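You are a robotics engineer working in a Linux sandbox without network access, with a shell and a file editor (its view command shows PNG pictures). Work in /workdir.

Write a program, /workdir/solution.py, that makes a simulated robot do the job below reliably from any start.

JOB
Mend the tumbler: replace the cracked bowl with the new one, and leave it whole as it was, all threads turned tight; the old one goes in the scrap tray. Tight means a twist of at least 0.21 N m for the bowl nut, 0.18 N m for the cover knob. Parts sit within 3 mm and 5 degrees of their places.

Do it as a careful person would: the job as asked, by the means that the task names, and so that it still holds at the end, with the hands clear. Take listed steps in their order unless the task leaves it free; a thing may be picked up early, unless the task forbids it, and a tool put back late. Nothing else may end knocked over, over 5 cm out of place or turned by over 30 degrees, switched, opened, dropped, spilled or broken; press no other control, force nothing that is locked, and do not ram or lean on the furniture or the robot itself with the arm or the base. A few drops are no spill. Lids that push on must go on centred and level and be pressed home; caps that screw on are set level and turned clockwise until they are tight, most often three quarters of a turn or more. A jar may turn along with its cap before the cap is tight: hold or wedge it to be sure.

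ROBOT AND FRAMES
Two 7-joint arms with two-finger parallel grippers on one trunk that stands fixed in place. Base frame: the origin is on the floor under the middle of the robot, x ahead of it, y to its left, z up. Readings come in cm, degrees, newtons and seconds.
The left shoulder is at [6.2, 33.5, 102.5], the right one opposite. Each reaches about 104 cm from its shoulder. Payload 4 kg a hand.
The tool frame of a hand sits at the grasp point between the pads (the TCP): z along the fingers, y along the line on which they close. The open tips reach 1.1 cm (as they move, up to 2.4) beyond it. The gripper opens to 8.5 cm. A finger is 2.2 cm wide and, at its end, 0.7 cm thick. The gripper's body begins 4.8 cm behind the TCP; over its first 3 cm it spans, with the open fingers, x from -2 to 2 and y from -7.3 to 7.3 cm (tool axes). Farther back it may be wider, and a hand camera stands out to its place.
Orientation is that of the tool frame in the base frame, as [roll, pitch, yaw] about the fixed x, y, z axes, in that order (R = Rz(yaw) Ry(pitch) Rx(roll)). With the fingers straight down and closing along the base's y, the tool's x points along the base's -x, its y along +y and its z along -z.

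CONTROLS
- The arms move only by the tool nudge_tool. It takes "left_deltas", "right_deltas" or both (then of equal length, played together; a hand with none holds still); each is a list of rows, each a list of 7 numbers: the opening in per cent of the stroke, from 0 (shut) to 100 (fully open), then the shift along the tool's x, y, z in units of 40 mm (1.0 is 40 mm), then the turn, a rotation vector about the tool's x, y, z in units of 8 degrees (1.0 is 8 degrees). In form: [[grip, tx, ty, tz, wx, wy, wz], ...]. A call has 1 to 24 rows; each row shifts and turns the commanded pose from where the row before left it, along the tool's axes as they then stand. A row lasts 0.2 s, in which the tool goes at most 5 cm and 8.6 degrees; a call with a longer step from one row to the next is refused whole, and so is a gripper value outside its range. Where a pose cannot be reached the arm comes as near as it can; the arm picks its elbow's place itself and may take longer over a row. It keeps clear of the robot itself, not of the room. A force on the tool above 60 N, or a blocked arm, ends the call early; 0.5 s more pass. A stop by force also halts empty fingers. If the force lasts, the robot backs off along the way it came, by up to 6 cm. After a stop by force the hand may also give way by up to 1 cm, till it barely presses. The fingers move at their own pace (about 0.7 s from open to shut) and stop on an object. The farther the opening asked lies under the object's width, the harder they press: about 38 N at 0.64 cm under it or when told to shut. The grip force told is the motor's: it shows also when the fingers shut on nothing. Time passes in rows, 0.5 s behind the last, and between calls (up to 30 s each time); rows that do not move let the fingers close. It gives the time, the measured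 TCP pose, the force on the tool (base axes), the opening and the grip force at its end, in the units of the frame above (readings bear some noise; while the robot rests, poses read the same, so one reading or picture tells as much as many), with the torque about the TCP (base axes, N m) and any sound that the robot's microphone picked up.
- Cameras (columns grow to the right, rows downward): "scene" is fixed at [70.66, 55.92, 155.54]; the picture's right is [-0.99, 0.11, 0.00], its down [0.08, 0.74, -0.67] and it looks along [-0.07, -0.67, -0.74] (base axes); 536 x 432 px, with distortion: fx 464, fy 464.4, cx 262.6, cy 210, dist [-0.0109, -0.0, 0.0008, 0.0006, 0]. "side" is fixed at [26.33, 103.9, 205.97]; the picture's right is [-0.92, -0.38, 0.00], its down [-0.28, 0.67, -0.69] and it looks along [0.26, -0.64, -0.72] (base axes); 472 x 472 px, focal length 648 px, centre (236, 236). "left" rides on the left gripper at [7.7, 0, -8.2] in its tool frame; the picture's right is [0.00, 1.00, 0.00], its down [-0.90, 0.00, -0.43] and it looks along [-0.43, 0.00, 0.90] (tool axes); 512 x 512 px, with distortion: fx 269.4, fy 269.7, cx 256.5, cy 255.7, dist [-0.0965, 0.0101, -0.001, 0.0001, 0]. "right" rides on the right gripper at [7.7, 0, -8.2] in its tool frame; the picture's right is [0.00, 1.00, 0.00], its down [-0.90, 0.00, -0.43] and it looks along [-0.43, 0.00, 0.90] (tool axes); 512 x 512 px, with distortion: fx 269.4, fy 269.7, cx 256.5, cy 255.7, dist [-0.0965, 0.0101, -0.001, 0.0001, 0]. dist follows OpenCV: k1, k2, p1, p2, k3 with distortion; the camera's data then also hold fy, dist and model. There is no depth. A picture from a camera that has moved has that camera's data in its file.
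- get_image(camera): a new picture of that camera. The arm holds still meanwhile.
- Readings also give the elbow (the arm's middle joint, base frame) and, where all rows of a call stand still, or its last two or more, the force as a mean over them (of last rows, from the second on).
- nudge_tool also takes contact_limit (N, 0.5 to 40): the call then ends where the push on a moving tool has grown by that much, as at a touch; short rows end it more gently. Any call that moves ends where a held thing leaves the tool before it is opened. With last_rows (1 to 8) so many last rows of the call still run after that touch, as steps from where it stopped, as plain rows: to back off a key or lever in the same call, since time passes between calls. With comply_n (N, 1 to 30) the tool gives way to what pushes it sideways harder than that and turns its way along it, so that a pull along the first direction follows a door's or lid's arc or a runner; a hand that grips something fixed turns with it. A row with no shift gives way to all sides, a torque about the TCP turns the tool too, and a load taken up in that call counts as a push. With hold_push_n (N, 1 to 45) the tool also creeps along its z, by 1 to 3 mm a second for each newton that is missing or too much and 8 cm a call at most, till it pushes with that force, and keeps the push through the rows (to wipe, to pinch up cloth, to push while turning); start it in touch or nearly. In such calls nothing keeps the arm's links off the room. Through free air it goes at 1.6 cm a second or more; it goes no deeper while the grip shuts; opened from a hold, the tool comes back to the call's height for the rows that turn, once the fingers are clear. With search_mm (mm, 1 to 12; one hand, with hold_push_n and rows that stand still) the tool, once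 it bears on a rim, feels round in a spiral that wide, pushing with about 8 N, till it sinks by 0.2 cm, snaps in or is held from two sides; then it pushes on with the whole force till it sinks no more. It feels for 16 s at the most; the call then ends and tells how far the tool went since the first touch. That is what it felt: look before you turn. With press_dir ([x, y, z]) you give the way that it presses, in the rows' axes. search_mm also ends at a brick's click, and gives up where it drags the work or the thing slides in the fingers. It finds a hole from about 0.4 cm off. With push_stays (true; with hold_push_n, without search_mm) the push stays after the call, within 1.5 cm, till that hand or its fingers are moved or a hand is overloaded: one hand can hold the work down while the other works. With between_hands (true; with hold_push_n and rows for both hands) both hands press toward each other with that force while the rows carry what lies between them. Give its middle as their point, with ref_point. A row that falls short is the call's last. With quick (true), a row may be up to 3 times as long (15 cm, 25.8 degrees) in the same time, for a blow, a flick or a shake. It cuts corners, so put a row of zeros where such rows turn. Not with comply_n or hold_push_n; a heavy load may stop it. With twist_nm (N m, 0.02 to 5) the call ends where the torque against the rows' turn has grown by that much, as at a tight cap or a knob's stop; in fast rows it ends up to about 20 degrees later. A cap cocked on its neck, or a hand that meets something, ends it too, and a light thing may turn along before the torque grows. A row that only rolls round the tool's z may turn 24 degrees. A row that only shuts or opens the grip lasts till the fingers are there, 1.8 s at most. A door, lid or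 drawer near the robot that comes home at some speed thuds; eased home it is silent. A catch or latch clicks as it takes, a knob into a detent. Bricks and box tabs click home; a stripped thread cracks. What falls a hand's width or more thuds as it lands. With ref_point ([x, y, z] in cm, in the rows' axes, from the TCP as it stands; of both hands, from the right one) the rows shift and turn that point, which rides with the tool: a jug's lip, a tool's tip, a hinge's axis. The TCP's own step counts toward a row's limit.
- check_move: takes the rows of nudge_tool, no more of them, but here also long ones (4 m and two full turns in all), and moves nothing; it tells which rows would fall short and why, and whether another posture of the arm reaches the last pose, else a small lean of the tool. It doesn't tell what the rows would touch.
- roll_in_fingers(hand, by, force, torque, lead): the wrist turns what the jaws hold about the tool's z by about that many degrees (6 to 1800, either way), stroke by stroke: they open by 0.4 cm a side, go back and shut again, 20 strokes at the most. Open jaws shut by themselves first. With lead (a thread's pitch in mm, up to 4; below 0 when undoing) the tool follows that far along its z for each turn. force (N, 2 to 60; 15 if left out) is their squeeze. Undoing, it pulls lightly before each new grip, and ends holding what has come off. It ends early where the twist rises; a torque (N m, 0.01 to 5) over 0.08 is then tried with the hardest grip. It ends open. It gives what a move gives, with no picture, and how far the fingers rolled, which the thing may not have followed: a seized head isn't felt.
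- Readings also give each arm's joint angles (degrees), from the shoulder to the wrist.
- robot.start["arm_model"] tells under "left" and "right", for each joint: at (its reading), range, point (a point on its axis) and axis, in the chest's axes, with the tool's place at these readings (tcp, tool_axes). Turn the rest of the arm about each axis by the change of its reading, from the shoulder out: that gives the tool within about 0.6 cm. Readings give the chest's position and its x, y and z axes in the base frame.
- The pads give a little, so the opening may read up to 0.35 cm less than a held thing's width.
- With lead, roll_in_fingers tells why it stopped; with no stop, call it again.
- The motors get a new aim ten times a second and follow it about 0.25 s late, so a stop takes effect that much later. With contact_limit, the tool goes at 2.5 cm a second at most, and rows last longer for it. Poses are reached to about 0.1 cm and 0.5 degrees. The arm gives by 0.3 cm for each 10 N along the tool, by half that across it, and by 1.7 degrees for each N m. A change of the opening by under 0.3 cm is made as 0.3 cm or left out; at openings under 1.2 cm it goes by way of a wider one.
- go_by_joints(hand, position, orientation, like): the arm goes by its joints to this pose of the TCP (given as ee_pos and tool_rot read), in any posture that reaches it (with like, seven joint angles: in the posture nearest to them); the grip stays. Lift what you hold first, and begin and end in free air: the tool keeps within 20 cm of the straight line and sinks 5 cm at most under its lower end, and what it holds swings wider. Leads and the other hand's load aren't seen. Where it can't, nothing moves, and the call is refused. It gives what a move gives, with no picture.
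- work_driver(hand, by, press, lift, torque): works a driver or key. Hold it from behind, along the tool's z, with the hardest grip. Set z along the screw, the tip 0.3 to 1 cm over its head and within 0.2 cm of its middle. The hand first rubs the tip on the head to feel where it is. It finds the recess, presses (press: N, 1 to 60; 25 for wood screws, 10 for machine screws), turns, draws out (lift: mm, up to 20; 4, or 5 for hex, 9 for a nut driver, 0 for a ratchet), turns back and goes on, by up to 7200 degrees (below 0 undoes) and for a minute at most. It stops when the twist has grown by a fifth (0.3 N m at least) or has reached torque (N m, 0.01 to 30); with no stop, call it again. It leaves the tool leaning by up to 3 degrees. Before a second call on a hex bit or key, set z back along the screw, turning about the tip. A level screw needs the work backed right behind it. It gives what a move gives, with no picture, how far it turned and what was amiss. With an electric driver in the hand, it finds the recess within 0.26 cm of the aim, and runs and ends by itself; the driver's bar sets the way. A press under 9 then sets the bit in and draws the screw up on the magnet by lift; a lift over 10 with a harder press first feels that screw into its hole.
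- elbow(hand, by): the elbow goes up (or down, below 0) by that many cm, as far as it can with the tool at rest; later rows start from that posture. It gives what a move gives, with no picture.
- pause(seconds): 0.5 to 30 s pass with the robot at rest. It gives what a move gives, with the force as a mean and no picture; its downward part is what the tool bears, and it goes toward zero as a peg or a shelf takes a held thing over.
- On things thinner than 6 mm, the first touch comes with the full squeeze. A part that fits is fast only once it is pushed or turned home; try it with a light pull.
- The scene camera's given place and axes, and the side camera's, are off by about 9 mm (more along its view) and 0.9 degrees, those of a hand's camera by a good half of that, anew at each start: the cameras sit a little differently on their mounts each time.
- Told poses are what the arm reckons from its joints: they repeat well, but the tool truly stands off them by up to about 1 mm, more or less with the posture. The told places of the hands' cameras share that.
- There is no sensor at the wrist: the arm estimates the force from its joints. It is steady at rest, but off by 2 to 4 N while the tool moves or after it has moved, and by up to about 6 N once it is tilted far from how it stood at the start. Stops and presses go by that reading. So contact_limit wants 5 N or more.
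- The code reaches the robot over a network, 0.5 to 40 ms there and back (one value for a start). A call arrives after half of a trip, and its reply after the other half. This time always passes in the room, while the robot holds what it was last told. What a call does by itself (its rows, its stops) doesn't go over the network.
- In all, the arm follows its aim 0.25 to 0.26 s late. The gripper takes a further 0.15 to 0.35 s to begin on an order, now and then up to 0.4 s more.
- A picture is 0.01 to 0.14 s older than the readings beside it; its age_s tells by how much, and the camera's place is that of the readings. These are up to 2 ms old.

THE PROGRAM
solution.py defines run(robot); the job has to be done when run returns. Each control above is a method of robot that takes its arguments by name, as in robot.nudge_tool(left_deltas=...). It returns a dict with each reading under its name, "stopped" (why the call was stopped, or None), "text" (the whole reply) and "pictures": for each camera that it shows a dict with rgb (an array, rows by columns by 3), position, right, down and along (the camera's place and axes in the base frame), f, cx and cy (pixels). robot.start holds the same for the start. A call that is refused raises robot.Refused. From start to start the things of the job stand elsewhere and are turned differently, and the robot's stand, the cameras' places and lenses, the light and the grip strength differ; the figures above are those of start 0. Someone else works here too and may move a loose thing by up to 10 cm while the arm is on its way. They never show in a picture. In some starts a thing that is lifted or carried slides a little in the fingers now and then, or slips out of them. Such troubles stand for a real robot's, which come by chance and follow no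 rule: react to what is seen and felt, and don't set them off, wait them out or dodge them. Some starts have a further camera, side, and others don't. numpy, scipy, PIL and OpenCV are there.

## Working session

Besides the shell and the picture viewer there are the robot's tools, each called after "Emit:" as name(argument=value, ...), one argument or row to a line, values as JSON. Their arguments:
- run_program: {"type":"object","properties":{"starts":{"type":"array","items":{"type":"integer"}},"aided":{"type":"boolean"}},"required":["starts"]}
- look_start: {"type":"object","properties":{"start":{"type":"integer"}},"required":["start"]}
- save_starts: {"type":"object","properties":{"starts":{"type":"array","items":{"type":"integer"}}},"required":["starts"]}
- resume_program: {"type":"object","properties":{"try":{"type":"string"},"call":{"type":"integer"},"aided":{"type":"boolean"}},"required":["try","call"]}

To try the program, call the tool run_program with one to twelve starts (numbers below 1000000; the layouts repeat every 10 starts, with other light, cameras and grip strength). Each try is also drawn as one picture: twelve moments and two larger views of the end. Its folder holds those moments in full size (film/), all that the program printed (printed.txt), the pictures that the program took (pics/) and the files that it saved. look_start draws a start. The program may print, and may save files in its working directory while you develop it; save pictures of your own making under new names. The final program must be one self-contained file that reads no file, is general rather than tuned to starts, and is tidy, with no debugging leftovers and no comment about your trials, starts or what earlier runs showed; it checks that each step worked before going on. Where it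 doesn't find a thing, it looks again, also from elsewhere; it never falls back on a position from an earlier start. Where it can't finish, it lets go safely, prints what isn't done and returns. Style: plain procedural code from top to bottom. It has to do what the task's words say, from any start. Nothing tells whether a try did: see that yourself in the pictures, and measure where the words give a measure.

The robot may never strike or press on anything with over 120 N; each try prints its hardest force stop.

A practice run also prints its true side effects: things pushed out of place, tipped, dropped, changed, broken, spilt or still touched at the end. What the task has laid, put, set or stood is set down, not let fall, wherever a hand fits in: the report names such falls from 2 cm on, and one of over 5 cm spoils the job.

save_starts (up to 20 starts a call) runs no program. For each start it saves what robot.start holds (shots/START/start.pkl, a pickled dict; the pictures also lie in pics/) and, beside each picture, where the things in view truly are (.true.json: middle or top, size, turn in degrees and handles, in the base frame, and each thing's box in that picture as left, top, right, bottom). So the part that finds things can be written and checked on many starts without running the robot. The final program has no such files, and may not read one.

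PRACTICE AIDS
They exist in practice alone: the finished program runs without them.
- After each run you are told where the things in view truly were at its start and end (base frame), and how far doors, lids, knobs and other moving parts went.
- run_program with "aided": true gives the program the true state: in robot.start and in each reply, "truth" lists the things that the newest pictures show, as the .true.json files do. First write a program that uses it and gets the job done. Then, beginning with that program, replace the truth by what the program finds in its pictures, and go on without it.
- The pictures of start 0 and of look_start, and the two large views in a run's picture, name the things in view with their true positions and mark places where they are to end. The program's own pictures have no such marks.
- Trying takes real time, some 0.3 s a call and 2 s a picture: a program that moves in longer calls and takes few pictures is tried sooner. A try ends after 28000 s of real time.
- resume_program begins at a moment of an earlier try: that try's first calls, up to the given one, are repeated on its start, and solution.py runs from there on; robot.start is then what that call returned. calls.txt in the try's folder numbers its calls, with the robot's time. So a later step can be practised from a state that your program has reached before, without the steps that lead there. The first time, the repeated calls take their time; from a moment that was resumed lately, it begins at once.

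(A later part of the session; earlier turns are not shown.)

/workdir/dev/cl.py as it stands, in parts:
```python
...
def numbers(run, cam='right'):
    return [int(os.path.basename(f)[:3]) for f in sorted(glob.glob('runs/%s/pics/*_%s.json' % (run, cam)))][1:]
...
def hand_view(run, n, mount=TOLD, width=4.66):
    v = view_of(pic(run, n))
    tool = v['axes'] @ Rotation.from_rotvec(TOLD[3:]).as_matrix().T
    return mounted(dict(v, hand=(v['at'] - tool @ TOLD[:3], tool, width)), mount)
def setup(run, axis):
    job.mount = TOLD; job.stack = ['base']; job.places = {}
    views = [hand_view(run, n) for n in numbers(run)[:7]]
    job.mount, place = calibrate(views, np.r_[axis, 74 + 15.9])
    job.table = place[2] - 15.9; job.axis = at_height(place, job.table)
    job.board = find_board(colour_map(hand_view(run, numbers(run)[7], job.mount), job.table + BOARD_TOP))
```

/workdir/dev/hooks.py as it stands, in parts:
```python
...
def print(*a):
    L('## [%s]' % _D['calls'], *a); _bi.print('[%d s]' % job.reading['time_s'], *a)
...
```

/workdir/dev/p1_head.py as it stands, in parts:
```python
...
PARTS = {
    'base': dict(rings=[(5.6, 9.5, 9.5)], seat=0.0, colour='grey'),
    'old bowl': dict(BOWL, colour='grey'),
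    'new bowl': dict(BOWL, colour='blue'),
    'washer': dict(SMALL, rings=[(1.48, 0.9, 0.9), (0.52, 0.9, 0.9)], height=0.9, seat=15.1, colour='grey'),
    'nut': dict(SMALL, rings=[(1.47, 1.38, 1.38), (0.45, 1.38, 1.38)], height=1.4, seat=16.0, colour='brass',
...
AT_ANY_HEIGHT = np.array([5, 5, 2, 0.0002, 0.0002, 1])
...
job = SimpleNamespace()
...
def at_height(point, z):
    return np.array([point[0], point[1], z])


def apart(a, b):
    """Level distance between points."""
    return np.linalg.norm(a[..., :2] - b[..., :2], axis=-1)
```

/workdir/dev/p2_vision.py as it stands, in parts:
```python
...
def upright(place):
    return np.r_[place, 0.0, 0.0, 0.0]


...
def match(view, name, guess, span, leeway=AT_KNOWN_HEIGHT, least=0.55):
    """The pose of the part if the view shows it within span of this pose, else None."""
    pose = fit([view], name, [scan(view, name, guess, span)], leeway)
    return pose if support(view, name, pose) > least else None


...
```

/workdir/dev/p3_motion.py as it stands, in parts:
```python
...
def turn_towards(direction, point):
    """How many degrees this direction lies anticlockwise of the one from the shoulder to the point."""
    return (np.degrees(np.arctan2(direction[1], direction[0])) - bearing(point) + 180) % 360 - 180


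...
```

```bash
cd /workdir && cat dev/cl.py; cat dev/mkres.py; cat dev/t29.py; sed -n 95,200p runs/028_start799209/calls.txt | cut -c1-170
```

```text
"""Views of a clean run, with the calibration redone offline."""
exec(open('dev/off.py').read())
import glob, json, os
def pic(run, n, cam='right'):
    f = 'runs/%s/pics/%03d_%s' % (run, n, cam)
    j = json.load(open(f + '.json')); j['rgb'] = cv2.imread(f + '.png')[..., ::-1]
    return j
def numbers(run, cam='right'):
    return [int(os.path.basename(f)[:3]) for f in sorted(glob.glob('runs/%s/pics/*_%s.json' % (run, cam)))][1:]
TOLD = np.r_[7.66, -0.047, -8.24, -0.35, -0.35, 1.542]
def hand_view(run, n, mount=TOLD, width=4.66):
    v = view_of(pic(run, n))
    tool = v['axes'] @ Rotation.from_rotvec(TOLD[3:]).as_matrix().T
    return mounted(dict(v, hand=(v['at'] - tool @ TOLD[:3], tool, width)), mount)
def setup(run, axis):
    job.mount = TOLD; job.stack = ['base']; job.places = {}
    views = [hand_view(run, n) for n in numbers(run)[:7]]
    job.mount, place = calibrate(views, np.r_[axis, 74 + 15.9])
    job.table = place[2] - 15.9; job.axis = at_height(place, job.table)
    job.board = find_board(colour_map(hand_view(run, numbers(run)[7], job.mount), job.table + BOARD_TOP))
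# mkres.py run:statecall:call:first:last[:fallen] ... -> dev/x_resume.py
import sys,pickle,zlib,base64,re,numpy as np
table={}
for a in sys.argv[1:]:
    run,sc,call,first,last,*f=a.split(':')
    st=pickle.load(open(f'runs/{run}/state_{sc}.pkl','rb')); st.pop('room',None)
    if st.get('board') is not None: st['board']=st['board'].astype(np.float16)
    if f:
        st['fallen']=f[0]; st['stack']=[p for p in st['stack'] if p!=f[0]]; st['places'].pop(f[0],None)
    t=float([l.split()[1] for l in open(f'runs/{run}/calls.txt') if l.split()[0]==call][0])
    table[t]=(st,int(first),int(last))
blob=base64.b64encode(zlib.compress(pickle.dumps(table))).decode()
open('dev/x_resume.py','w').write('''
import zlib as _z, base64 as _b
_TAB=_pk.loads(_z.decompress(_b.b64decode(%r)))
def _run(robot):
    t=min(_TAB,key=lambda x:abs(x-robot.start['time_s'])); st,first,last=_TAB[t]
    vars(job).update(st); job.robot=robot; job.reading=robot.start; job.aim=tool_pose(); job.opening=0; job.held=None
    if job.board is not None: job.board=job.board.astype(np.float32)
    if job.fallen: job.lost_at=at_height(job.aim[0],job.table)
    _D['cap']=t+CAP; _D['calls']=0
    set_opening(OPEN)
    if 'BEFORE' in globals(): BEFORE()
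    for step,name,_ in STEPS[first:last+1]:
        if not persist(step,name): print('FAILED',name); break
    withdraw()
CAP=700
'''%blob)
exec(open('dev/cl.py').read())
run, lo, count = sys.argv[1], int(sys.argv[2]), int(sys.argv[3])
ns = [n for n in numbers(run) if n >= lo][:count]
ims = []
for n in ns:
    v = hand_view(run, n)
    im = cv2.resize(v['rgb'][:400, 56:456, ::-1].astype(np.uint8), (215, 215), interpolation=cv2.INTER_AREA)
    im = (255 * (im / 255) ** 0.8).astype(np.uint8)
    cv2.putText(im, '%d %s' % (n, ','.join('%d' % round(c) for c in v['hand'][0])), (3, 14), 0, 0.5, (0, 255, 255), 1); ims.append(im)
sheet(ims, 6, sys.argv[4])
95 222.1 s go_by_joints
96 226.1 s nudge_tool
97 226.1 s get_image
98 227.4 s nudge_tool
99 227.4 s get_image
100 230.8 s nudge_tool
101 231.9 s nudge_tool
102 234.8 s nudge_tool
103 235.9 s nudge_tool
104 241.1 s nudge_tool
105 242.7 s nudge_tool
106 247.9 s nudge_tool
107 249.1 s nudge_tool
108 254.5 s nudge_tool
109 256.4 s nudge_tool
110 261.6 s nudge_tool
111 263.0 s nudge_tool
112 268.3 s nudge_tool
113 269.5 s nudge_tool
114 274.8 s nudge_tool
115 275.9 s nudge_tool
116 281.1 s nudge_tool
117 282.2 s nudge_tool
118 287.4 s nudge_tool
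119 288.8 s nudge_tool
120 294.0 s nudge_tool
121 295.1 s nudge_tool
122 300.3 s nudge_tool
123 301.6 s nudge_tool
124 306.9 s nudge_tool
125 307.8 s nudge_tool
126 313.0 s nudge_tool
127 314.1 s nudge_tool
128 319.4 s nudge_tool
129 320.3 s nudge_tool
130 321.8 s nudge_tool
131 327.1 s nudge_tool
132 327.8 s nudge_tool
133 329.2 s nudge_tool
134 334.4 s nudge_tool
135 335.4 s nudge_tool
136 336.3 s nudge_tool
137 338.8 s nudge_tool
138 343.8 s nudge_tool
139 345.0 s nudge_tool
140 346.1 s nudge_tool
141 349.4 s nudge_tool
142 352.3 s nudge_tool
143 354.3 s nudge_tool
144 357.5 s go_by_joints
145 357.5 s get_image
146 359.8 s go_by_joints
147 364.1 s nudge_tool
148 364.1 s get_image
149 367.2 s nudge_tool
150 367.2 s get_image
151 369.1 s nudge_tool
152 370.8 s nudge_tool
153 373.1 s nudge_tool
154 374.2 s nudge_tool
155 377.2 s nudge_tool
156 378.5 s nudge_tool
157 383.8 s nudge_tool
158 384.8 s nudge_tool
159 385.8 s nudge_tool
160 388.3 s nudge_tool
161 391.0 s nudge_tool
162 392.7 s nudge_tool
163 394.2 s nudge_tool
164 398.0 s nudge_tool
165 400.2 s nudge_tool
166 401.3 s nudge_tool
167 402.6 s nudge_tool
168 404.2 s nudge_tool
169 406.5 s nudge_tool
170 410.0 s go_by_joints
171 410.0 s get_image
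172 412.3 s go_by_joints
173 416.0 s nudge_tool
174 416.0 s get_image
175 418.2 s nudge_tool
176 418.2 s get_image
177 419.1 s nudge_tool
178 422.6 s nudge_tool
179 424.7 s nudge_tool
180 428.0 s nudge_tool
181 429.7 s nudge_tool
182 432.8 s nudge_tool
183 436.7 s nudge_tool
184 439.1 s nudge_tool
185 440.2 s nudge_tool
186 441.5 s nudge_tool
187 445.3 s nudge_tool
188 447.6 s go_by_joints
189 447.6 s get_image
190 450.0 s go_by_joints
191 452.8 s nudge_tool
192 452.9 s get_image
193 454.2 s nudge_tool
194 454.2 s get_image
195 459.0 s nudge_tool
196 463.5 s nudge_tool
197 464.8 s nudge_tool
198 470.1 s nudge_tool
199 471.2 s nudge_tool
200 473.0 s nudge_tool
```

```bash
cd /workdir && cat dev/lg.py; cat dev/build.sh; ls dev; cat dev/x_cap.py; cat dev/ed.py
```

```text
import sys,re
run,a,b=sys.argv[1],int(sys.argv[2]),int(sys.argv[3])
nop=len(sys.argv)>4
cur=0
for l in open(f'runs/{run}/log.txt'):
    m=re.match(r'   \. (\d+) ',l)
    if m: cur=int(m.group(1))
    if a<=cur<=b:
        if ' pause ' in l: continue
        l=l.strip().replace(', ',',').replace("'contact_limit': ",'cl').replace("'twist_nm': ",'tw').replace('-0.0,','0,').replace('0.0,','0,')
        l=re.sub(r' +',' ',l)
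        if nop and (l.startswith('match') or l.startswith('AIM') or l.startswith('pic')): continue
        print(l[:190])
#!/bin/bash
# build.sh [dev] [extra]
cd /workdir
cat dev/p1_head.py dev/p2_vision.py dev/p3_motion.py dev/p4_task.py > solution.py
if [ "$1" = dev ]; then cat dev/hooks.py $2 >> solution.py; fi
python3 -m py_compile solution.py && wc -l solution.py
bak1
bak2
bak3
bak4
base.py
build.sh
cl.py
clean_025.py
e1.py
e2.py
e3.py
e4.py
e5.py
e6.py
e7.py
e8.py
ed.py
hooks.py
kin.py
lg.py
mkres.py
mont.py
names.py
off.py
p1_head.py
p2_vision.py
p3_motion.py
p4_task.py
show.py
t1.py
t10.py
t11.py
t12.py
t13.py
t14.py
t15.py
t16.py
t17.py
t18.py
t19.py
t2.py
t20.py
t21.py
t22.py
t23.py
t24.py
t25.py
t26.py
t27.py
t28.py
t29.py
t3.py
t4.py
t5.py
t6.py
t7.py
t8.py
t9.py
tw.py
vis.py
x_cap.py
x_carry.py
x_drop.py
x_resume.py
x_strip.py
_D['cap'] = 1500
import re
def sub(path, old, new):
    path='/workdir/dev/'+path
    s=open(path).read()
    assert s.count(old)==1, (path, old, s.count(old))
    open(path,'w').write(s.replace(old,new))
def subf(path, name, new):
    path='/workdir/dev/'+path
    s=open(path).read()
    m=re.search(r'^def %s\(.*?(?=^def |^# ---|^STEPS|\Z)'%name, s, re.S|re.M)
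    open(path,'w').write(s[:m.start()]+(new.strip('\n')+'\n\n\n' if new else '')+s[m.end():])
P1,P2,P3,P4='p1_head.py','p2_vision.py','p3_motion.py','p4_task.py'
```

```bash
cd /workdir && awk '$1>=200{printf "%s:%s%s ", $1,$2,($4=="nudge_tool"?"":($4=="get_image"?"P":"J"))} END{print ""}' runs/028_start799209/calls.txt | fold -w 200 | head -40; python3 dev/t29.py 028_start799209 270 42 v/a.png
```

```text
200:473.0 201:474.6 202:474.6P 203:479.9 204:482.4 205:483.5 206:484.6 207:486.3 208:489.0 209:491.3J 210:491.4P 211:493.7J 212:497.9 213:499.6 214:499.6P 215:500.7 216:500.7P 217:503.4 218:505.5 219:
505.5P 220:507.8 221:509.9 222:510.0P 223:511.0 224:511.0P 225:512.1 226:515.8 227:517.2 228:517.3P 229:518.8 230:520.9 231:522.6 232:527.9 233:533.2 234:535.8 235:536.9 236:541.8 237:543.1 238:543.1P
 239:545.3 240:545.3P 241:546.7 242:546.7P 243:548.4 244:551.4 245:551.5P 246:553.0 247:555.7 248:555.7P 249:556.7 250:557.6 251:559.9 252:561.2 253:561.2P 254:562.7 255:565.9 256:567.6 257:568.4 258:
573.7 259:575.5 260:576.7 261:580.7 262:581.9 263:581.9P 264:583.2 265:583.3P 266:584.8 267:584.8P 268:586.3 269:587.9 270:587.9P 271:589.2 272:591.9 273:591.9P 274:592.9 275:595.2 276:596.4 277:597.9
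 278:599.2 279:600.7 280:602.6 281:602.6P 282:604.5 283:606.1 284:606.1P 285:610.0 286:611.1 287:611.1P 288:612.5 289:617.9 290:620.8 291:620.8P 292:623.6 293:624.8 294:624.8P 295:630.2 296:634.7 297:
637.0 298:637.7 299:639.6 300:640.9 301:642.0 302:642.7 303:645.2 304:646.6 305:647.7 306:648.4 307:650.1 308:651.1 309:652.3 310:653.0 311:653.7 312:654.4 313:656.0 314:657.2 315:658.4 316:659.3 317:
660.0 318:661.7 319:662.9 320:664.0 321:664.7 322:665.4 323:666.1 324:666.9 325:668.5 326:669.6 327:670.8 328:671.5 329:672.2 330:673.9 331:675.1 332:676.2 333:676.9 334:677.6 335:678.8 336:680.3 337:
681.5 338:682.6 339:683.3 340:684.0 341:685.3 342:686.8 343:692.3 344:694.1 345:695.4 346:696.6 347:702.9 348:704.2 349:706.8 350:708.8 351:709.5 352:713.0 353:715.4 354:716.5 355:717.6 356:719.5 357:
721.5 358:721.5P 359:723.5 360:725.3 361:725.4P 362:727.5 363:728.2 364:728.2P 365:729.5 366:731.2 367:731.2P 368:732.3 369:735.6 370:737.0 371:738.1 372:739.2 373:742.7 374:744.9 375:746.0 376:747.1 
377:748.6 378:751.0 379:751.0P 380:752.6 381:754.9 382:755.0P 383:757.9 384:760.4 385:760.4P 386:763.0 387:764.3 388:764.3P 389:765.6 390:767.5 391:770.0 392:771.8 393:773.9 394:775.1 395:776.3 396:77
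7.0 397:777.7 398:779.1 399:780.3 400:781.4 401:782.1 402:782.9 403:784.5 404:785.8 405:786.9 406:787.6 407:788.4 408:789.9 409:791.0 410:792.1 411:792.9 412:793.6 413:795.1 414:796.3 415:797.4 416:79
8.1 417:798.8 418:799.5 419:800.3 420:801.9 421:803.0 422:804.1 423:804.9 424:805.6 425:806.3 426:807.9 427:809.1 428:810.2 429:811.0 430:811.7 431:813.4 432:814.5 433:815.7 434:816.4 435:817.1 436:81
9.2 437:820.9 438:823.0 439:826.6 440:829.1 441:830.2 442:831.3 443:833.4 444:835.5 445:835.5P 446:837.8 447:839.3 448:839.4P 449:842.3 450:844.8 451:844.8P 452:847.4 453:848.5 454:848.5P 455:849.8 45
6:851.7 457:853.4 458:854.1 459:854.8 460:857.8 461:859.0 462:860.3 463:861.0 464:862.6 465:863.8 466:864.9 467:865.7 468:867.1 469:870.6 470:871.9 471:871.9P 472:873.9 473:874.6 474:876.2 475:877.6 4
76:877.6P 477:878.8 478:879.5 479:880.2 480:881.1 481:882.6 482:884.0 483:884.0P 484:885.2 485:885.9 486:887.7 487:889.1 488:889.1P 489:890.3 490:891.1 491:892.6 492:893.8 493:893.8P 494:895.0 495:895
.8 496:896.5 497:898.2 498:899.5 499:899.5P 500:900.7 501:901.5 502:902.2 503:904.3 504:906.0 505:908.3 506:911.8 507:914.4 508:915.7 509:916.9 510:918.8 511:920.3 512:920.3P 513:921.8 514:924.5 515:9
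24.5P 516:925.8 517:928.3 518:928.3P 519:930.9 520:932.1 521:932.1P 522:933.3 523:935.2 524:937.7 525:938.4 526:943.1 527:944.4 528:944.4P 529:946.4 530:947.1 531:948.7 532:950.6 533:953.5 534:954.6 5
35:958.7 536:959.5 537:960.6 538:961.3 539:962.2 540:962.9 541:963.6 542:965.2 543:967.3 544:968.4 545:974.5 546:975.4 547:977.0 548:982.4 549:983.1 550:984.2 551:989.4 552:990.8 553:996.0 554:996.8 5
55:998.1 556:1001.1 557:1002.6 558:1003.5 559:1004.2 560:1005.4 561:1006.1 562:1006.8 563:1007.5 564:1008.2 565:1009.8 566:1011.6 567:1012.7 568:1020.8 569:1022.3 570:1027.6 571:1028.4 572:1029.5 573:
1037.9 574:1039.0 575:1044.3 576:1045.0 577:1046.3 578:1055.5 579:1057.0 580:1062.3 581:1063.0 582:1064.1 583:1071.0 584:1072.1 585:1077.4 586:1078.1 587:1079.4 588:1081.8 589:1082.9 590:1084.1 591:10
84.8 592:1085.9 593:1086.6 594:1087.3 595:1088.1 596:1088.8 597:1089.5 598:1090.2 599:1090.9 600:1091.7 601:1092.4 602:1093.1 603:1093.8 604:1094.7 605:1095.5 606:1097.0 607:1099.9 608:1101.0 609:1101
.0P 610:1102.0 611:1102.0P 612:1103.5 613:1103.5P 614:1105.0 615:1105.0P 616:1106.8 617:1108.4 618:1108.4P 619:1109.7 620:1109.7P 621:1110.7 622:1111.5 623:1112.2 624:1112.9 625:1116.2 626:1117.5 627:
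1117.5P 628:1118.8 629:1120.5 630:1122.2 631:1122.9 632:1123.6 633:1129.0 634:1130.1 635:1132.0 636:1133.2 637:1133.2P 638:1134.5 639:1134.5P 640:1135.9 641:1135.9P 642:1137.3 643:1140.5 644:1140.5P 6
45:1142.2 646:1144.9 647:1144.9P 648:1146.1 649:1148.6 650:1149.9 651:1149.9P 652:1151.4 653:1154.7 654:1156.5 655:1159.0 656:1162.0 657:1163.9 658:1169.6 659:1170.3 660:1171.7 661:1177.9 662:1178.9 6
63:1180.0 664:1186.2 665:1187.6 666:1188.7 667:1195.0 668:1196.1 669:1201.6 670:1202.3 671:1203.5 672:1211.3 673:1212.4 674:1218.1 675:1218.8 676:1219.9 677:1226.2 678:1227.3 679:1232.8 680:1233.5 681
:1235.2 682:1240.7 683:1241.8 684:1247.3 685:1248.0 686:1249.4 687:1256.5 688:1257.7 689:1263.1 690:1263.9 691:1264.6 692:1266.1 693:1271.1 694:1272.2 695:1275.7 696:1276.4 697:1277.5 698:1278.2 699:1
278.9 700:1279.7 701:1280.4 702:1281.1 703:1281.8 704:1282.5 705:1283.2 706:1284.0 707:1284.8 708:1285.6 709:1286.3 710:1287.4 711:1288.9 712:1290.0 713:1290.1P 714:1292.0 715:1292.1P 716:1294.4 717:1
296.9J 718:1296.9P 719:1299.3J 720:1304.2 721:1305.8 722:1305.9P 723:1307.5 724:1307.5P 725:1310.1 726:1313.0 
```

```bash
cd /workdir && cat dev/hooks.py; grep -l "caught on something" runs/*/printed.txt; grep -c . runs/029_*/printed.txt
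```

```text
# ================================================================ DEV HOOKS
import pickle as _pk, os as _os, time as _time, traceback as _tb, builtins as _bi
np.set_printoptions(precision=3, suppress=True, linewidth=200)
_log = open('log.txt', 'w')
_D = dict(calls=0, truth=None, kept=[], n=0)
_NAMES = {'base': 'vibratory tumbler base', 'old bowl': 'cracked bowl', 'new bowl': 'new bowl', 'washer': 'spacer washer', 'nut': 'bowl nut', 'cover': 'tumbler cover', 'knob': 'cover knob', 'tray': 'scrap tray'}
def L(*a):
    _log.write(' '.join(str(x) for x in a) + '\n'); _log.flush()
def print(*a):
    L('## [%s]' % _D['calls'], *a); _bi.print('[%d s]' % job.reading['time_s'], *a)
def _true(name):
    for x in _D['truth'] or []:
        if x['name'] == _NAMES[name] and ('centre' in x or 'top' in x):
            return np.r_[x['top'], 0] if 'top' in x else np.r_[x['centre'][:2], x['foot_top_z'][0], x['tilt']]
class _Spy:
    def __init__(s, r): s.r = r; s.start = r.start; s.Refused = r.Refused
    def __getattr__(s, name):
        f = getattr(s.r, name)
        def g(**kw):
            _D['calls'] += 1
            if job.reading['time_s'] > _D.get('cap', 1400): raise SystemExit('dev cap')
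            try:
                r = _D['drop'](f, kw) if name == 'nudge_tool' and job.held and 'drop' in _D else f(**kw)
            except Exception as e:
                L('   REFUSED', name, e); raise
            if name == 'get_image':
                t = r.get('truth'); _D['truth'] = t.get('things', t) if isinstance(t, dict) else t
                _D['pic'] = r['pictures'][kw['camera']]
            elif name == 'pause':
                L('   . %d pause T %s F %s' % (_D['calls'], r['right_wrist_torque'], r['right_wrist_force']))
            else:
                rows = kw.get('right_deltas')
                what = '%s x%d g%s %s' % ('n', len(rows), rows[0][0], np.round(np.sum(rows, 0)[1:] * [4, 4, 4, 8, 8, 8], 2).tolist()) if rows else name
                lim = {k: v for k, v in kw.items() if k in ('contact_limit', 'twist_nm', 'hold_push_n', 'search_mm', 'comply_n')}
                snd = [l for l in r['text'].split('\n') if 'sound' in l.lower() or 'hear' in l.lower() or 'microph' in l.lower()]
                _D['j1'] = max(_D.get('j1', 0), abs(r['right_joint angles'][2]))
                L('   . %d %s %s t%.0f p%s r%s F%s T%s w%s %s %s' % (_D['calls'], what, lim or '', r['time_s'], r['right_ee_pos'], r['right_tool_rot'], r['right_wrist_force'], r['right_wrist_torque'][2], r['right_width'], ('STOP ' + str(r['stopped'])[:150]) if r['stopped'] else '', snd or ''))
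            return r
        return g
_look = look
def look(camera='right'):
    v = _look(camera)
    _D['n'] += 1
    v['id'] = _D['n']
    tag = '/'.join(f.name for f in _tb.extract_stack()[-4:-1])
    L('  pic %d (call %d) %s' % (v['id'], _D['calls'], tag))
    _pk.dump(dict(id=v['id'], tag=tag, step=_D.get('step'), pic=_D['pic'], read={k: x for k, x in job.reading.items() if k not in ('pictures', 'truth', 'text')}, truth=_D['truth'], mount=job.mount, table=job.table, camera=camera, held=job.held, hold=job.hold), open('kept.pkl', 'ab'))
    return v
def _err(name, pose):
    t = _true(name)
    return '' if t is None else ('err %s' % (pose[:3] - t[:3]).round(2) if pose is not None else 'true %s' % t[:3]) + (' ttilt %s' % t[3] if t[3] else '')
_match = match
def match(view, name, place, span, leeway=AT_KNOWN_HEIGHT, **kw):
    pose = _match(view, name, place, span, leeway, **kw)
    if pose is not None or not (kw or place[3:5].any()):
        L('    match', name, 'pic', view.get('id'), 'near', np.round(place[:3], 2), '->', None if pose is None else '%s sup %.2f' % (pose.round(3), support(view, name, pose)), _err(name, pose))
    return pose
_tri = triangulate
def triangulate(above, aslant, name, seen):
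    pose = _tri(above, aslant, name, seen)
    L('  TRI', name, None if pose is None else '%s sup %.2f %.2f' % (pose.round(3), support(above, name, pose), support(aslant, name, pose)), _err(name, pose), 'axis', job.axis[:2], 'base', _true('base'))
    return pose
_hp = seen_hold
def seen_hold():
    p = _hp(); t = _true(job.held); tcp, tool = tool_pose()
    L('  HELD', job.held, (p - job.hold).round(2), 'true', None if t is None else ((t[:3] - tcp) @ tool - job.hold).round(2))
    return p
_lt = lower_onto
def lower_onto(z, **kw):
    r = _lt(z, **kw); L('  LOWER', job.held, 'onto %.2f above %.2f' % (z, r)); return r
_sg = sight
def sight(view, name, *a):
    pose = _sg(view, name, *a)
    L('  SIGHT', name, 'pic', view.get('id'), None if pose is None else '%s sup %.2f' % (pose.round(2), support(view, name, pose)), _err(name, pose)); return pose
_ft = find_tray
def find_tray(view):
    p = _ft(view); L('  TRAY', p, _err('tray', p)); return p
_ftw = felt_twist
def felt_twist():
    r = _ftw(); L('  TWIST %.3f yaw %s' % (r, job.reading['right_tool_rot'][2])); return r
_play = play
def play(steps, **limits):
    r = _play(steps, **limits)
    e = tool_pose()[0] - job.aim[0]
    _D.setdefault('aimerr', []).append(np.r_[e, job.opening])
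    if np.linalg.norm(e) > 0.2 or (r and 'commanded pose' in job.reading['text']): L('  AIM off', e.round(2), 'commanded pose' in job.reading['text'])
    return r
_persist = persist
def persist(step, name):
    _D['step'] = '%s %s' % (step.__name__, name)
    L('STEP', _D['step'], 'call', _D['calls'], 't', job.reading['time_s'], 'cpu %.0f j3 %.0f' % (_time.process_time(), _D.pop('j1', 0)), 'axis', job.axis, 'table', job.table, 'mount', job.mount)
    _pk.dump({k: v for k, v in vars(job).items() if k not in ('robot', 'reading')}, open('state_%d.pkl' % _D['calls'], 'wb'))
    return _persist(step, name)
_run = run
def run(robot):
    try:
        _run(_Spy(robot))
        e = np.array(_D['aimerr']); e = e[e[:, 3] > 30]; L('AIMERR', e.mean(0), e.std(0))
    except SystemExit:
        L('## dev cap')
    except Exception:
        L(_tb.format_exc()); raise
runs/012_start22/printed.txt
runs/012_start33/printed.txt
runs/012_start36/printed.txt
runs/021_start41/printed.txt
runs/024_start6518/printed.txt
runs/025_start51221/printed.txt
runs/028_start799209/printed.txt
runs/029_start51221/printed.txt:3
runs/029_start6518/printed.txt:7
runs/029_start744754/printed.txt:3
runs/029_start799209/printed.txt:3
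```

View /workdir/v/a.png

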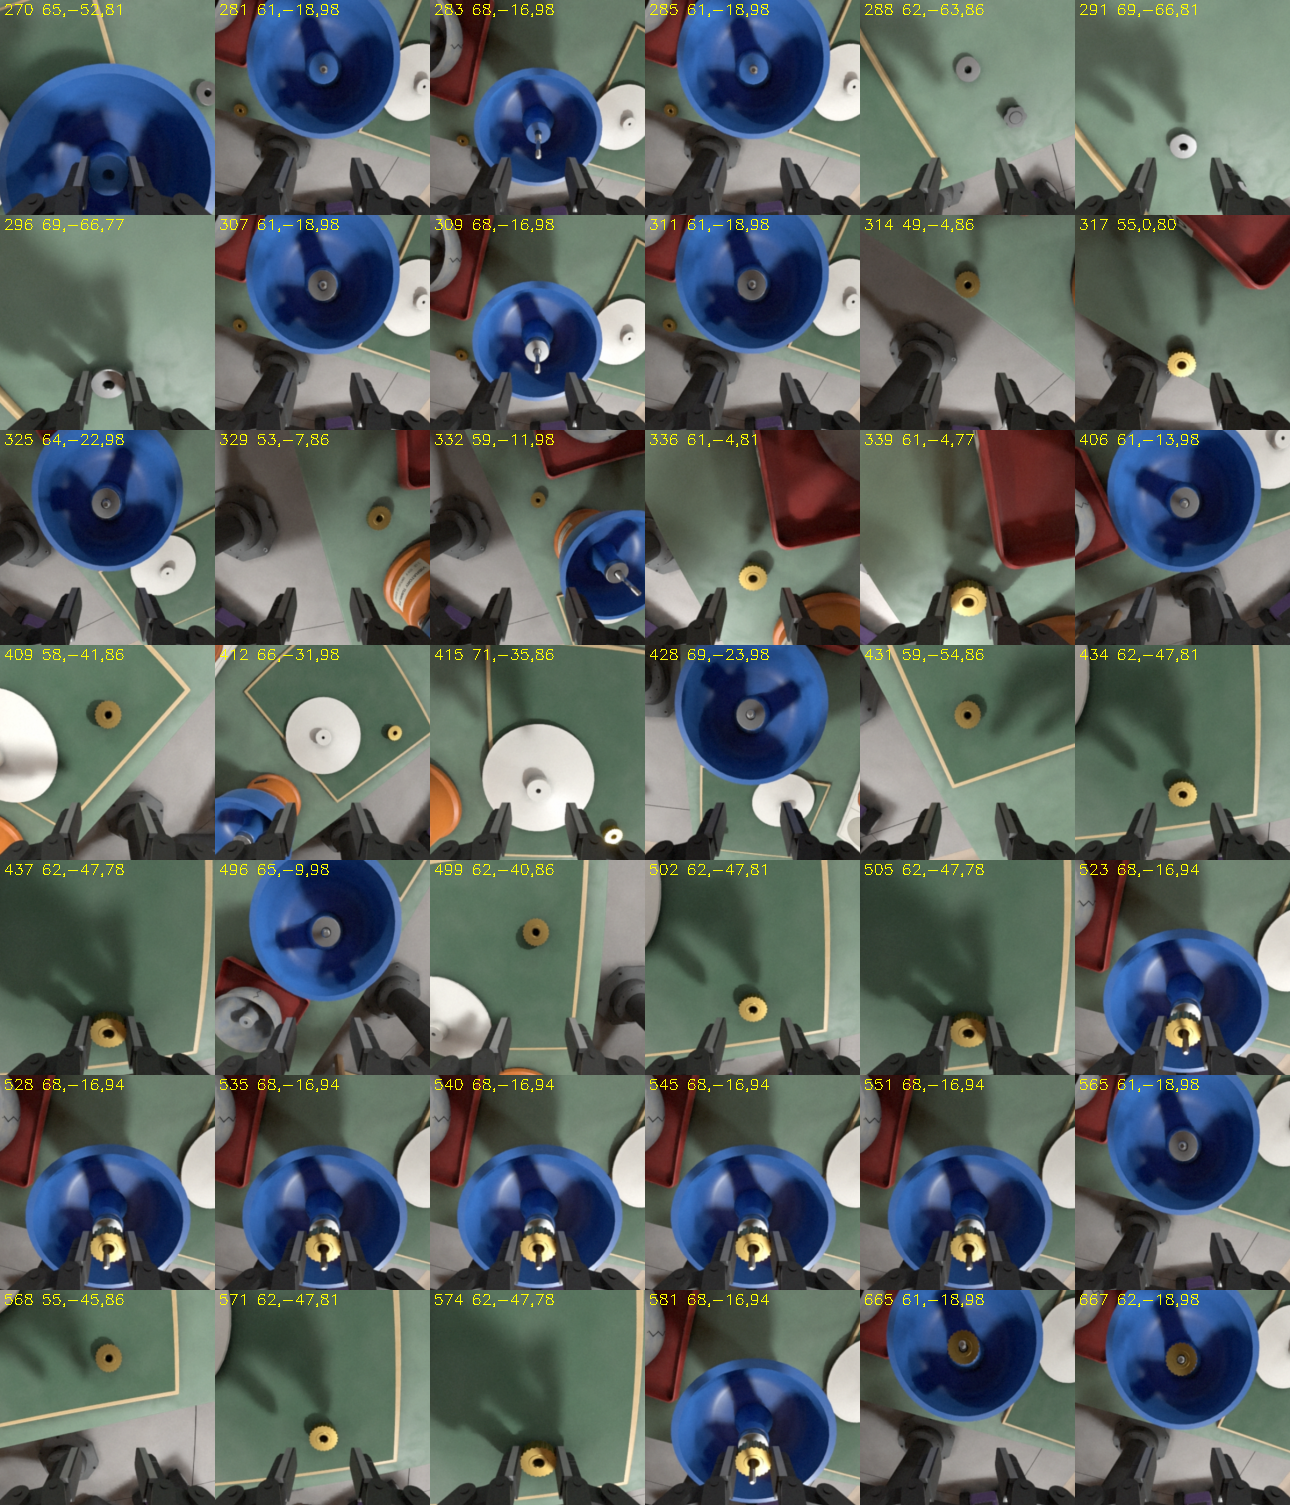

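```bash
cd /workdir && for r in 012_start22 012_start33 012_start36 021_start41; do echo "== $r"; n=$(grep -m1 "caught on something" runs/$r/log.txt | sed 's/.*\[\([0-9]*\)\].*/\1/'); python3 dev/lg.py $r $((n-9)) $n x; done
```

```text
== 012_start22
. 288 n x8 g55 [16.47,-7.89,13.03,-7.87,19.9,11.24] t719 p[70.6,-1.82,98.22] r[179.8,-45.1,-53.3] F[-0.7,1.1,0.8] T-0.15 w4.68
. 290 n x4 g55 [-0.33,0.26,-0.25,11.29,-19.8,-16.12] t721 p[70.07,-1.71,98.14] r[179.5,-25.0,-33.6] F[-0.8,1.1,1.7] T-0.09 w4.68
TRI old bowl [70.362 -1.088 76.421 0.032 -0.165 0. ] sup 0.96 0.92 err [-0.04 0.61 1.72] ttilt 10.0 axis [ 66.432 -14.581] base [ 66.4 -14.6 74. 0. ]
. 292 n x3 g55 [0.05,-0.11,0.02,-0.65,-7.63,15.44] t722 p[70.19,-1.66,98.18] r[-174.9,-16.5,-50.0] F[-0.1,1.4,2.1] T-0.02 w4.68
. 293 n x24 g55 [-3.07,0.92,10.23,0,0,0.0] {cl7} t728 p[70.17,-1.67,87.36] r[-175.0,-16.5,-49.9] F[0.2,1.2,1.3] T-0.01 w4.68
. 294 n x12 g55 [-1.53,0.46,5.11,0,0,0.0] {cl7} t731 p[70.19,-1.76,81.95] r[-175.0,-16.5,-49.9] F[0.9,1.8,1.4] T-0.09 w4.68
## [294] Setback: the fingers met something above the old bowl.
. 295 n x24 g55 [3.35,-1.0,-11.16,0,0,0.0] {cl12} t736 p[70.18,-1.81,93.56] r[-175.0,-16.5,-50.0] F[-1.0,0.5,1.6] T-0.04 w4.68
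. 296 n x9 g55 [1.25,-0.38,-4.18,0,0,0.0] {cl12} t738 p[70.23,-1.87,97.9] r[-174.9,-16.5,-50.0] F[0.8,1.5,2.1] T-0.21 w4.68
## [296] Setback: the hand caught on something as it rose.
== 012_start33
. 201 n x12 g55 [11.5,-10.45,31.34,6.74,-39.61,-18.53] t486 p[62.9,-13.7,98.31] r[-180,-0.2,19.5] F[-1.2,1.7,0.6] T0.14 w4.69
. 203 n x3 g55 [7.24,-0.03,0,0,0,0.0] t488 p[69.68,-11.28,98.35] r[-180,-0.1,19.5] F[-0.9,2.5,1.4] T0.03 w4.69
TRI old bowl [ 69.832 -11.184 83.487 0.004 -0.003 0. ] sup 0.95 0.85 err [ 0.03 0.02 -0.01] axis [ 69.834 -11.189] base [ 69.8 -11.2 74. 0. ]
. 205 n x4 g55 [-0.58,0,-0.1,0,25.0,0.0] t490 p[69.21,-11.4,98.26] r[-179.9,-25.0,19.4] F[-0.5,0.5,0.1] T-0.05 w4.69
. 206 n x20 g55 [-3.77,0,8.09,0,0,0.0] {cl7} t495 p[69.12,-11.43,89.35] r[-179.9,-25.0,19.4] F[-0.6,0.7,0.3] T-0.1 w4.69
. 207 n x1 g20 [0,0,0,0,0,0.0] t497 p[69.12,-11.44,89.37] r[-179.9,-25.0,19.4] F[-0.7,0.1,0.4] T-0.07 w3.18
. 208 n x24 g20 [5.03,0,-10.78,0,0,0.0] {cl12} t502 p[69.15,-11.44,101.3] r[-179.9,-25.0,19.4] F[-0.2,0,-1.7] T-0.08 w3.18
. 209 n x3 g20 [0.63,0,-1.35,0,0,0.0] {cl12} t503 p[69.17,-11.45,102.87] r[-179.9,-25.0,19.4] F[-0.5,0.8,-1.6] T-0.27 w3.18
## [209] Setback: the hand caught on something as it rose.
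== 012_start36
. 53 n x2 g20 [0,0,-0.24,0,0,0.0] {cl7} t140 p[68.35,-15.92,96.48] r[180,0,166.2] F[3.5,3.1,-3.4] T-0.08 w2.96
. 54 n x1 g45 [0,0,0,0,0,0.0] t142 p[68.35,-15.92,96.5] r[180,0,166.1] F[1.5,0.8,-0.2] T-0.1 w3.84
. 55 n x13 g45 [0,0,0,0,0,300.0] t147 p[68.36,-15.93,96.68] r[-179.9,0.1,-134.0] F[0.9,0.8,-0.1] T-0.15 w3.84
. 56 n x1 g45 [0,0,0.24,0,0,-0.0] t148 p[68.37,-15.96,96.46] r[-180,0.1,-133.8] F[1.7,0.3,0.9] T-0.02 w3.84
. 57 n x1 g20 [0,0,0,0,0,0.0] t149 p[68.36,-15.95,96.47] r[-180,0.1,-133.8] F[1.0,0.9,1.0] T0.01 w3.0
. 58 n x13 g20 [0,0,-0.06,0,0,-300.0] t154 p[68.34,-15.95,96.52] r[179.8,-0.2,166.2] F[1.9,2.3,-0.5] T-0.11 w3.0
. 59 n x2 g20 [0,0,-0.22,0,0,0.0] {cl7} t155 p[68.34,-15.97,96.72] r[179.9,-0.2,166.0] F[1.4,1.4,-0.4] T-0.1 w3.0
. 60 n x2 g20 [0,0,-0.2,0,0,0.0] {cl7} t156 p[68.33,-15.98,96.87] r[179.9,-0.2,166.0] F[1.8,0.9,-0.9] T-0.12 w3.0
. 61 n x7 g20 [0,0,0,0,0,150.0] t159 p[68.31,-15.96,96.88] r[-179.7,0.1,16.3] F[0.9,0.6,-0.2] T-0.07 w3.0
. 62 n x3 g20 [0,0,-1.28,0,0,0.0] {cl12} t160 p[68.35,-16.02,98.03] r[-179.6,0.2,16.2] F[1.8,-0.5,-1.3] T-0.06 w3.0
## [62] Setback: the hand caught on something as it rose.
== 021_start41
. 57 n x2 g20 [0,0,-0.3,0,0,0.0] {cl7} t148 p[70.21,-12.16,96.36] r[-179.9,0.1,168.4] F[-0.3,1.8,-6.4] T0.09 w2.91
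. 58 n x1 g45 [0,0,0,0,0,0.0] t150 p[70.22,-12.13,96.58] r[-179.9,0.1,168.4] F[0.1,0.4,-0.7] T0.08 w3.84
. 59 n x13 g45 [0,0,0,0,0,300.0] t155 p[70.19,-12.08,96.59] r[179.9,-0.1,-131.5] F[0,1.7,-1.4] T0.2 w3.84
. 60 n x1 g45 [0,0,0.3,0,0,0.0] t156 p[70.2,-12.17,96.33] r[179.8,-0.1,-131.6] F[-0.2,1.2,-0.8] T0.21 w3.84
. 61 n x1 g20 [0,0,0,0,0,0.0] t157 p[70.2,-12.17,96.36] r[179.9,0,-131.6] F[-0.3,1.0,-0.5] T0.19 w2.94
. 62 n x13 g20 [0,0,-0.06,0,0,-300.0] t163 p[70.2,-12.12,96.37] r[179.9,0,169.0] F[-0.6,1.6,1.3] T0.06 w2.94
. 63 n x2 g20 [0,0,-0.3,0,0,0.0] {cl7} t164 p[70.18,-12.1,96.51] r[-180,0,168.7] F[-0.8,1.9,-1.2] T0.03 w2.94
. 64 n x2 g20 [0,0,-0.3,0,0,0.0] {cl7} t165 p[70.2,-12.11,96.84] r[-180,0,168.6] F[-1.3,0.7,-1.5] T0.07 w2.94
. 65 n x7 g20 [0,0,0,0,0,150.0] t168 p[70.22,-12.13,96.9] r[-179.8,0.3,18.4] F[-1.0,1.6,-2.9] T0.03 w2.91
. 66 n x3 g20 [0,0,-1.1,0,0,0.0] {cl12} t169 p[70.23,-12.13,96.9] r[-179.8,0.6,18.5] F[-2.1,1.8,-6.0] T0.06 w2.91 STOP stopped in row 3 (right hand): the force on the tool changed by as much
## [66] Setback: the hand caught on something as it rose.
```

```bash
cd /workdir && cat > solution.py <<'EOF'
import numpy as np
from scipy.spatial.transform import Rotation
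def show(tag, r):
    print(tag, r['time_s'], r['right_ee_pos'], r['right_tool_rot'], 'F', r['right_wrist_force'], 'T', r['right_wrist_torque'], 'w', r['right_width'], r['stopped'])
def truth(r):
    t = r.get('truth'); t = t.get('things', t) if isinstance(t, dict) else t
    for x in t or []:
        if any(k in x['name'] for k in ('nut', 'washer', 'base', 'new bowl')):
            print('   ', {k: v for k, v in x.items() if k not in ('box', 'boxes')})
def run(robot):
    print(robot.start['text'][:1500])
    show('start', robot.start)
    r = robot.get_image(camera='right'); truth(r)
    show('pause', robot.pause(seconds=1))
    for lim in (6, 6, 10, 10, 15):
        r = robot.nudge_tool(right_deltas=[[20, 0, 0, 0.25 / 4, 0, 0, 0]] * 4, contact_limit=lim); show('down %d' % lim, r)
        show('pause', robot.pause(seconds=1))
        truth(robot.get_image(camera='right'))
        if r['right_ee_pos'][2] < 93.1: break
EOF
```

```text
(no output)
```

Emit:
resume_program(
  try="028_start799209",
  call=469,
  aided=true,
)

```text
start 799209: the program ran to its end; ended at 887 s after 17 calls; force stops 0; side effects: vibe nut is still touched; picture: runs/030_start799209/film.png
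truly, at the start (base frame, cm): vibratory tumbler base middle [67.9, -15.7, 84.3], turned -123.0 degrees; new bowl middle [65.0, -52.0, 78.4], turned -141.0 degrees; tumbler cover middle [67.9, -15.7, 91.7], turned -123.0 degrees; cover knob middle [67.9, -15.7, 94.4], turned -123.0 degrees; cracked bowl middle [67.9, -15.7, 87.0], turned -123.0 degrees; scrap tray top [75.4, 8.4, 74.4], turned -94.0 degrees
truly, at the end (base frame, cm): vibratory tumbler base middle [68.0, -15.7, 84.3], turned -123.0 degrees; new bowl middle [68.0, -15.8, 87.0], turned -107.0 degrees; spacer washer middle [68.0, -15.7, 89.5], turned -128.0 degrees; tumbler cover middle [78.0, -34.9, 76.7], turned -140.0 degrees; bowl nut middle [68.1, -15.5, 92.0], turned -64.0 degrees; cover knob middle [61.0, -68.9, 74.9], turned -80.0 degrees; cracked bowl middle [75.8, 8.5, 77.9], turned -107.0 degrees; scrap tray top [75.4, 8.4, 74.4], turned -94.0 degrees; scrap tray middle [75.4, 8.4, 75.3], turned -94.0 degrees; tumbler parts board middle [72.5, -42.1, 74.4], turned -93.0 degrees; tumbler leaflet middle [105.5, -24.1, 87.3], turned -85.0 degrees
 on the tool changed by as much as was asked; the commanded pose now lies on the row's line, as far along as the tool got
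pause 880.7 [68.15, -15.55, 94.0] [179.8, 0.1, 15.7] F [1.9, 2.6, 0.1] T [-0.5, 0.32, 0.16] w 2.96 None
    {'name': 'vibratory tumbler base', 'centre': [68.0, -15.7, 84.3], 'size': [14.0, 14.0, 20.6], 'yaw': -123.0, 'tilt': 0, 'foot_top_z': [74.0, 94.6]}
    {'name': 'new bowl', 'centre': [68.0, -15.8, 87.0], 'size': [15.3, 15.3, 7.0], 'yaw': -107.0, 'tilt': 0, 'foot_top_z': [83.5, 90.5]}
    {'name': 'spacer washer', 'centre': [68.0, -15.7, 89.5], 'size': [3.0, 3.0, 0.9], 'yaw': -128.0, 'tilt': 0, 'foot_top_z': [89.1, 90.0]}
    {'name': 'bowl nut', 'centre': [68.0, -15.5, 92.0], 'size': [3.0, 3.0, 1.4], 'yaw': -64.0, 'tilt': 1, 'foot_top_z': [91.3, 92.8]}
down 10 882.2 [68.13, -15.56, 94.0] [179.8, 0.2, 15.7] F [1.3, 2.5, 0.6] T [-0.46, 0.39, 0.13] w 2.96 stopped in row 4 (right hand): the force on the tool changed by as much as was asked; the commanded pose now lies on the row's line, as far along as the tool got
pause 883.7 [68.14, -15.55, 94.0] [179.8, 0.2, 15.7] F [1.6, 2.7, 0.4] T [-0.48, 0.4, 0.14] w 2.96 None
    {'name': 'vibratory tumbler base', 'centre': [68.0, -15.7, 84.3], 'size': [14.0, 14.0, 20.6], 'yaw': -123.0, 'tilt': 0, 'foot_top_z': [74.0, 94.6]}
    {'name': 'new bowl', 'centre': [68.0, -15.8, 87.0], 'size': [15.3, 15.3, 7.0], 'yaw': -107.0, 'tilt': 0, 'foot_top_z': [83.5, 90.5]}
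    {'name': 'spacer washer', 'centre': [68.0, -15.7, 89.5], 'size': [3.0, 3.0, 0.9], 'yaw': -128.0, 'tilt': 0, 'foot_top_z': [89.1, 90.0]}
    {'name': 'bowl nut', 'centre': [68.0, -15.5, 92.0], 'size': [3.0, 3.0, 1.4], 'yaw': -64.0, 'tilt': 1, 'foot_top_z': [91.3, 92.8]}
down 15 885.0 [68.14, -15.55, 94.0] [179.7, -0.2, 15.7] F [-1.2, 1.7, 13.0] T [-0.53, 0.5, 0.13] w 2.96 None
pause 886.5 [68.15, -15.55, 94.0] [179.7, -0.2, 15.7] F [-1.1, 1.8, 13.0] T [-0.51, 0.46, 0.13] w 2.96 None
    {'name': 'vibratory tumbler base', 'centre': [68.0, -15.7, 84.3], 'size': [14.0, 14.0, 20.6], 'yaw': -123.0, 'tilt': 0, 'foot_top_z': [74.0, 94.6]}
    {'name': 'new bowl', 'centre': [68.0, -15.8, 87.0], 'size': [15.3, 15.3, 7.0], 'yaw': -107.0, 'tilt': 0, 'foot_top_z': [83.5, 90.5]}
    {'name': 'spacer washer', 'centre': [68.0, -15.7, 89.5], 'size': [3.0, 3.0, 0.9], 'yaw': -128.0, 'tilt': 0, 'foot_top_z': [89.1, 90.0]}
    {'name': 'bowl nut', 'centre': [68.1, -15.5, 92.0], 'size': [3.0, 3.0, 1.4], 'yaw': -64.0, 'tilt': 1, 'foot_top_z': [91.3, 92.8]}
```

```bash
cd /workdir && cp dev/clean_025.py solution.py
```

```text
(no output)
```

```bash
cd /workdir && cat dev/off.py && cat > dev/t30.py <<'EOF'
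exec(open('dev/cl.py').read())
run='028_start799209'
setup(run,[67.9,-15.7])
print('axis',job.axis,'mount',job.mount)
for n in numbers(run):
    v=hand_view(run,n,job.mount)
    if apart(v['at'],job.axis)>2 or not 100<v['at'][2]<112: continue
    tcp,tool,_=v['hand']
    out=[]
    for name in ('base','old bowl','washer','nut','cover'):
        level=job.table+PARTS[name]['seat']
        p=match(v,name,upright(at_height(job.axis,level)),0.7,AT_ANY_HEIGHT,least=0.7)
        if p is not None and abs(p[2]-level)<0.7: out.append('%s %s'%(name,np.round(p[:3],2)))
    print(n,'cam',v['at'].round(2),'turn %.0f'%turn_towards(tool[:,0],tcp),' | '.join(out))
EOF
python3 dev/t30.py
```

```text
import pickle,time,sys
exec(open('dev/p1_head.py').read()); exec(open('dev/p2_vision.py').read())
np.set_printoptions(precision=3, suppress=True, linewidth=200)
job.table=74.0
def load(run): return {k['tag']: k for k in pickle.load(open(run + '/kept.pkl', 'rb'))}
NAMES={'base':'vibratory tumbler base','old bowl':'cracked bowl','new bowl':'new bowl','washer':'spacer washer','nut':'bowl nut','cover':'tumbler cover','knob':'cover knob','tray':'scrap tray'}
def true(k,name):
    for x in k['truth']:
        if x['name']==NAMES[name]:
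            return np.array(x['top'],float) if 'top' in x else np.r_[x['centre'][:2],x['foot_top_z'][0]]
M0=np.r_[7.7,0,-8.23,Rotation.from_euler('zyx',[90,-25.5,0],degrees=True).as_rotvec()]
def V(k,mount):
    r=k['read']
    return mounted(dict(view_of(k['pic']),hand=(np.array(r['right_ee_pos']),Rotation.from_euler('xyz',r['right_tool_rot'],degrees=True).as_matrix(),r['right_width'])),mount)
def draw(view,name,pose,half=None,sc=3):
    im=view['rgb'][...,::-1].clip(0,255); im=(255*(im/255)**0.7).astype(np.uint8)
    pts,n,seen=outline(view,name,pose); px=project(view,pts)
    like=edge_likeness(view,px[None],n)[0]
    c=(px.max(0)+px.min(0))/2; half=half or (px.max(0)-px.min(0)).max()*0.75
    s=200/half
    A=np.array([[s,0,200-s*c[0]],[0,s,200-s*c[1]]])
    out=cv2.warpAffine(im,A,(400,400),flags=cv2.INTER_CUBIC)
    for p,se,l in zip(px,seen,like):
        q=A@np.r_[p,1]
        cv2.circle(out,(int(round(q[0])),int(round(q[1]))),1,(255,0,0) if not se else (0,255,0) if l>0.3 else (0,0,255),-1)
    return out
def sheet(ims,cols,name='v/a.png'):
    ims=list(ims)+[np.zeros_like(ims[0])]*(-len(ims)%cols)
    cv2.imwrite(name,np.vstack([np.hstack(ims[i:i+cols]) for i in range(0,len(ims),cols)]))
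def loads(run):
    f=open('runs/'+run+'/kept.pkl','rb'); ks=[]
    while True:
        try: ks.append(pickle.load(f))
        except EOFError: return {k['id']:k for k in ks}
def crop(k,name,half=2.6,gamma=0.7):
    v=V(k,k['mount']); p=[np.array(x['centre'],float) for x in k['truth'] if x['name']==NAMES[name]]
    if not p: return np.zeros((300,300,3),np.uint8)
    p=p[0]; im=k['pic']['rgb'][...,::-1].astype(float); im=(255*(im/255)**gamma).astype(np.uint8)
    c=project(v,p); s=150/(270*half/np.linalg.norm(v['at']-p))
    o=cv2.warpAffine(im,np.array([[s,0,150-s*c[0]],[0,s,150-s*c[1]]]),(300,300),flags=cv2.INTER_CUBIC)
    cv2.putText(o,str(k['id']),(3,14),0,0.5,(0,0,255)); return o
axis [ 67.935 -15.818  74.176] mount [ 7.52  -0.122 -8.108 -0.349 -0.346  1.54 ]Traceback (most recent call last):
  File "/workdir/dev/t30.py", line 14, in <module>
    print(n,'cam',v['at'].round(2),'turn %.0f'%turn_towards(tool[:,0],tcp),' | '.join(out))
                                               ^^^^^^^^^^^^
NameError: name 'turn_towards' is not defined
```

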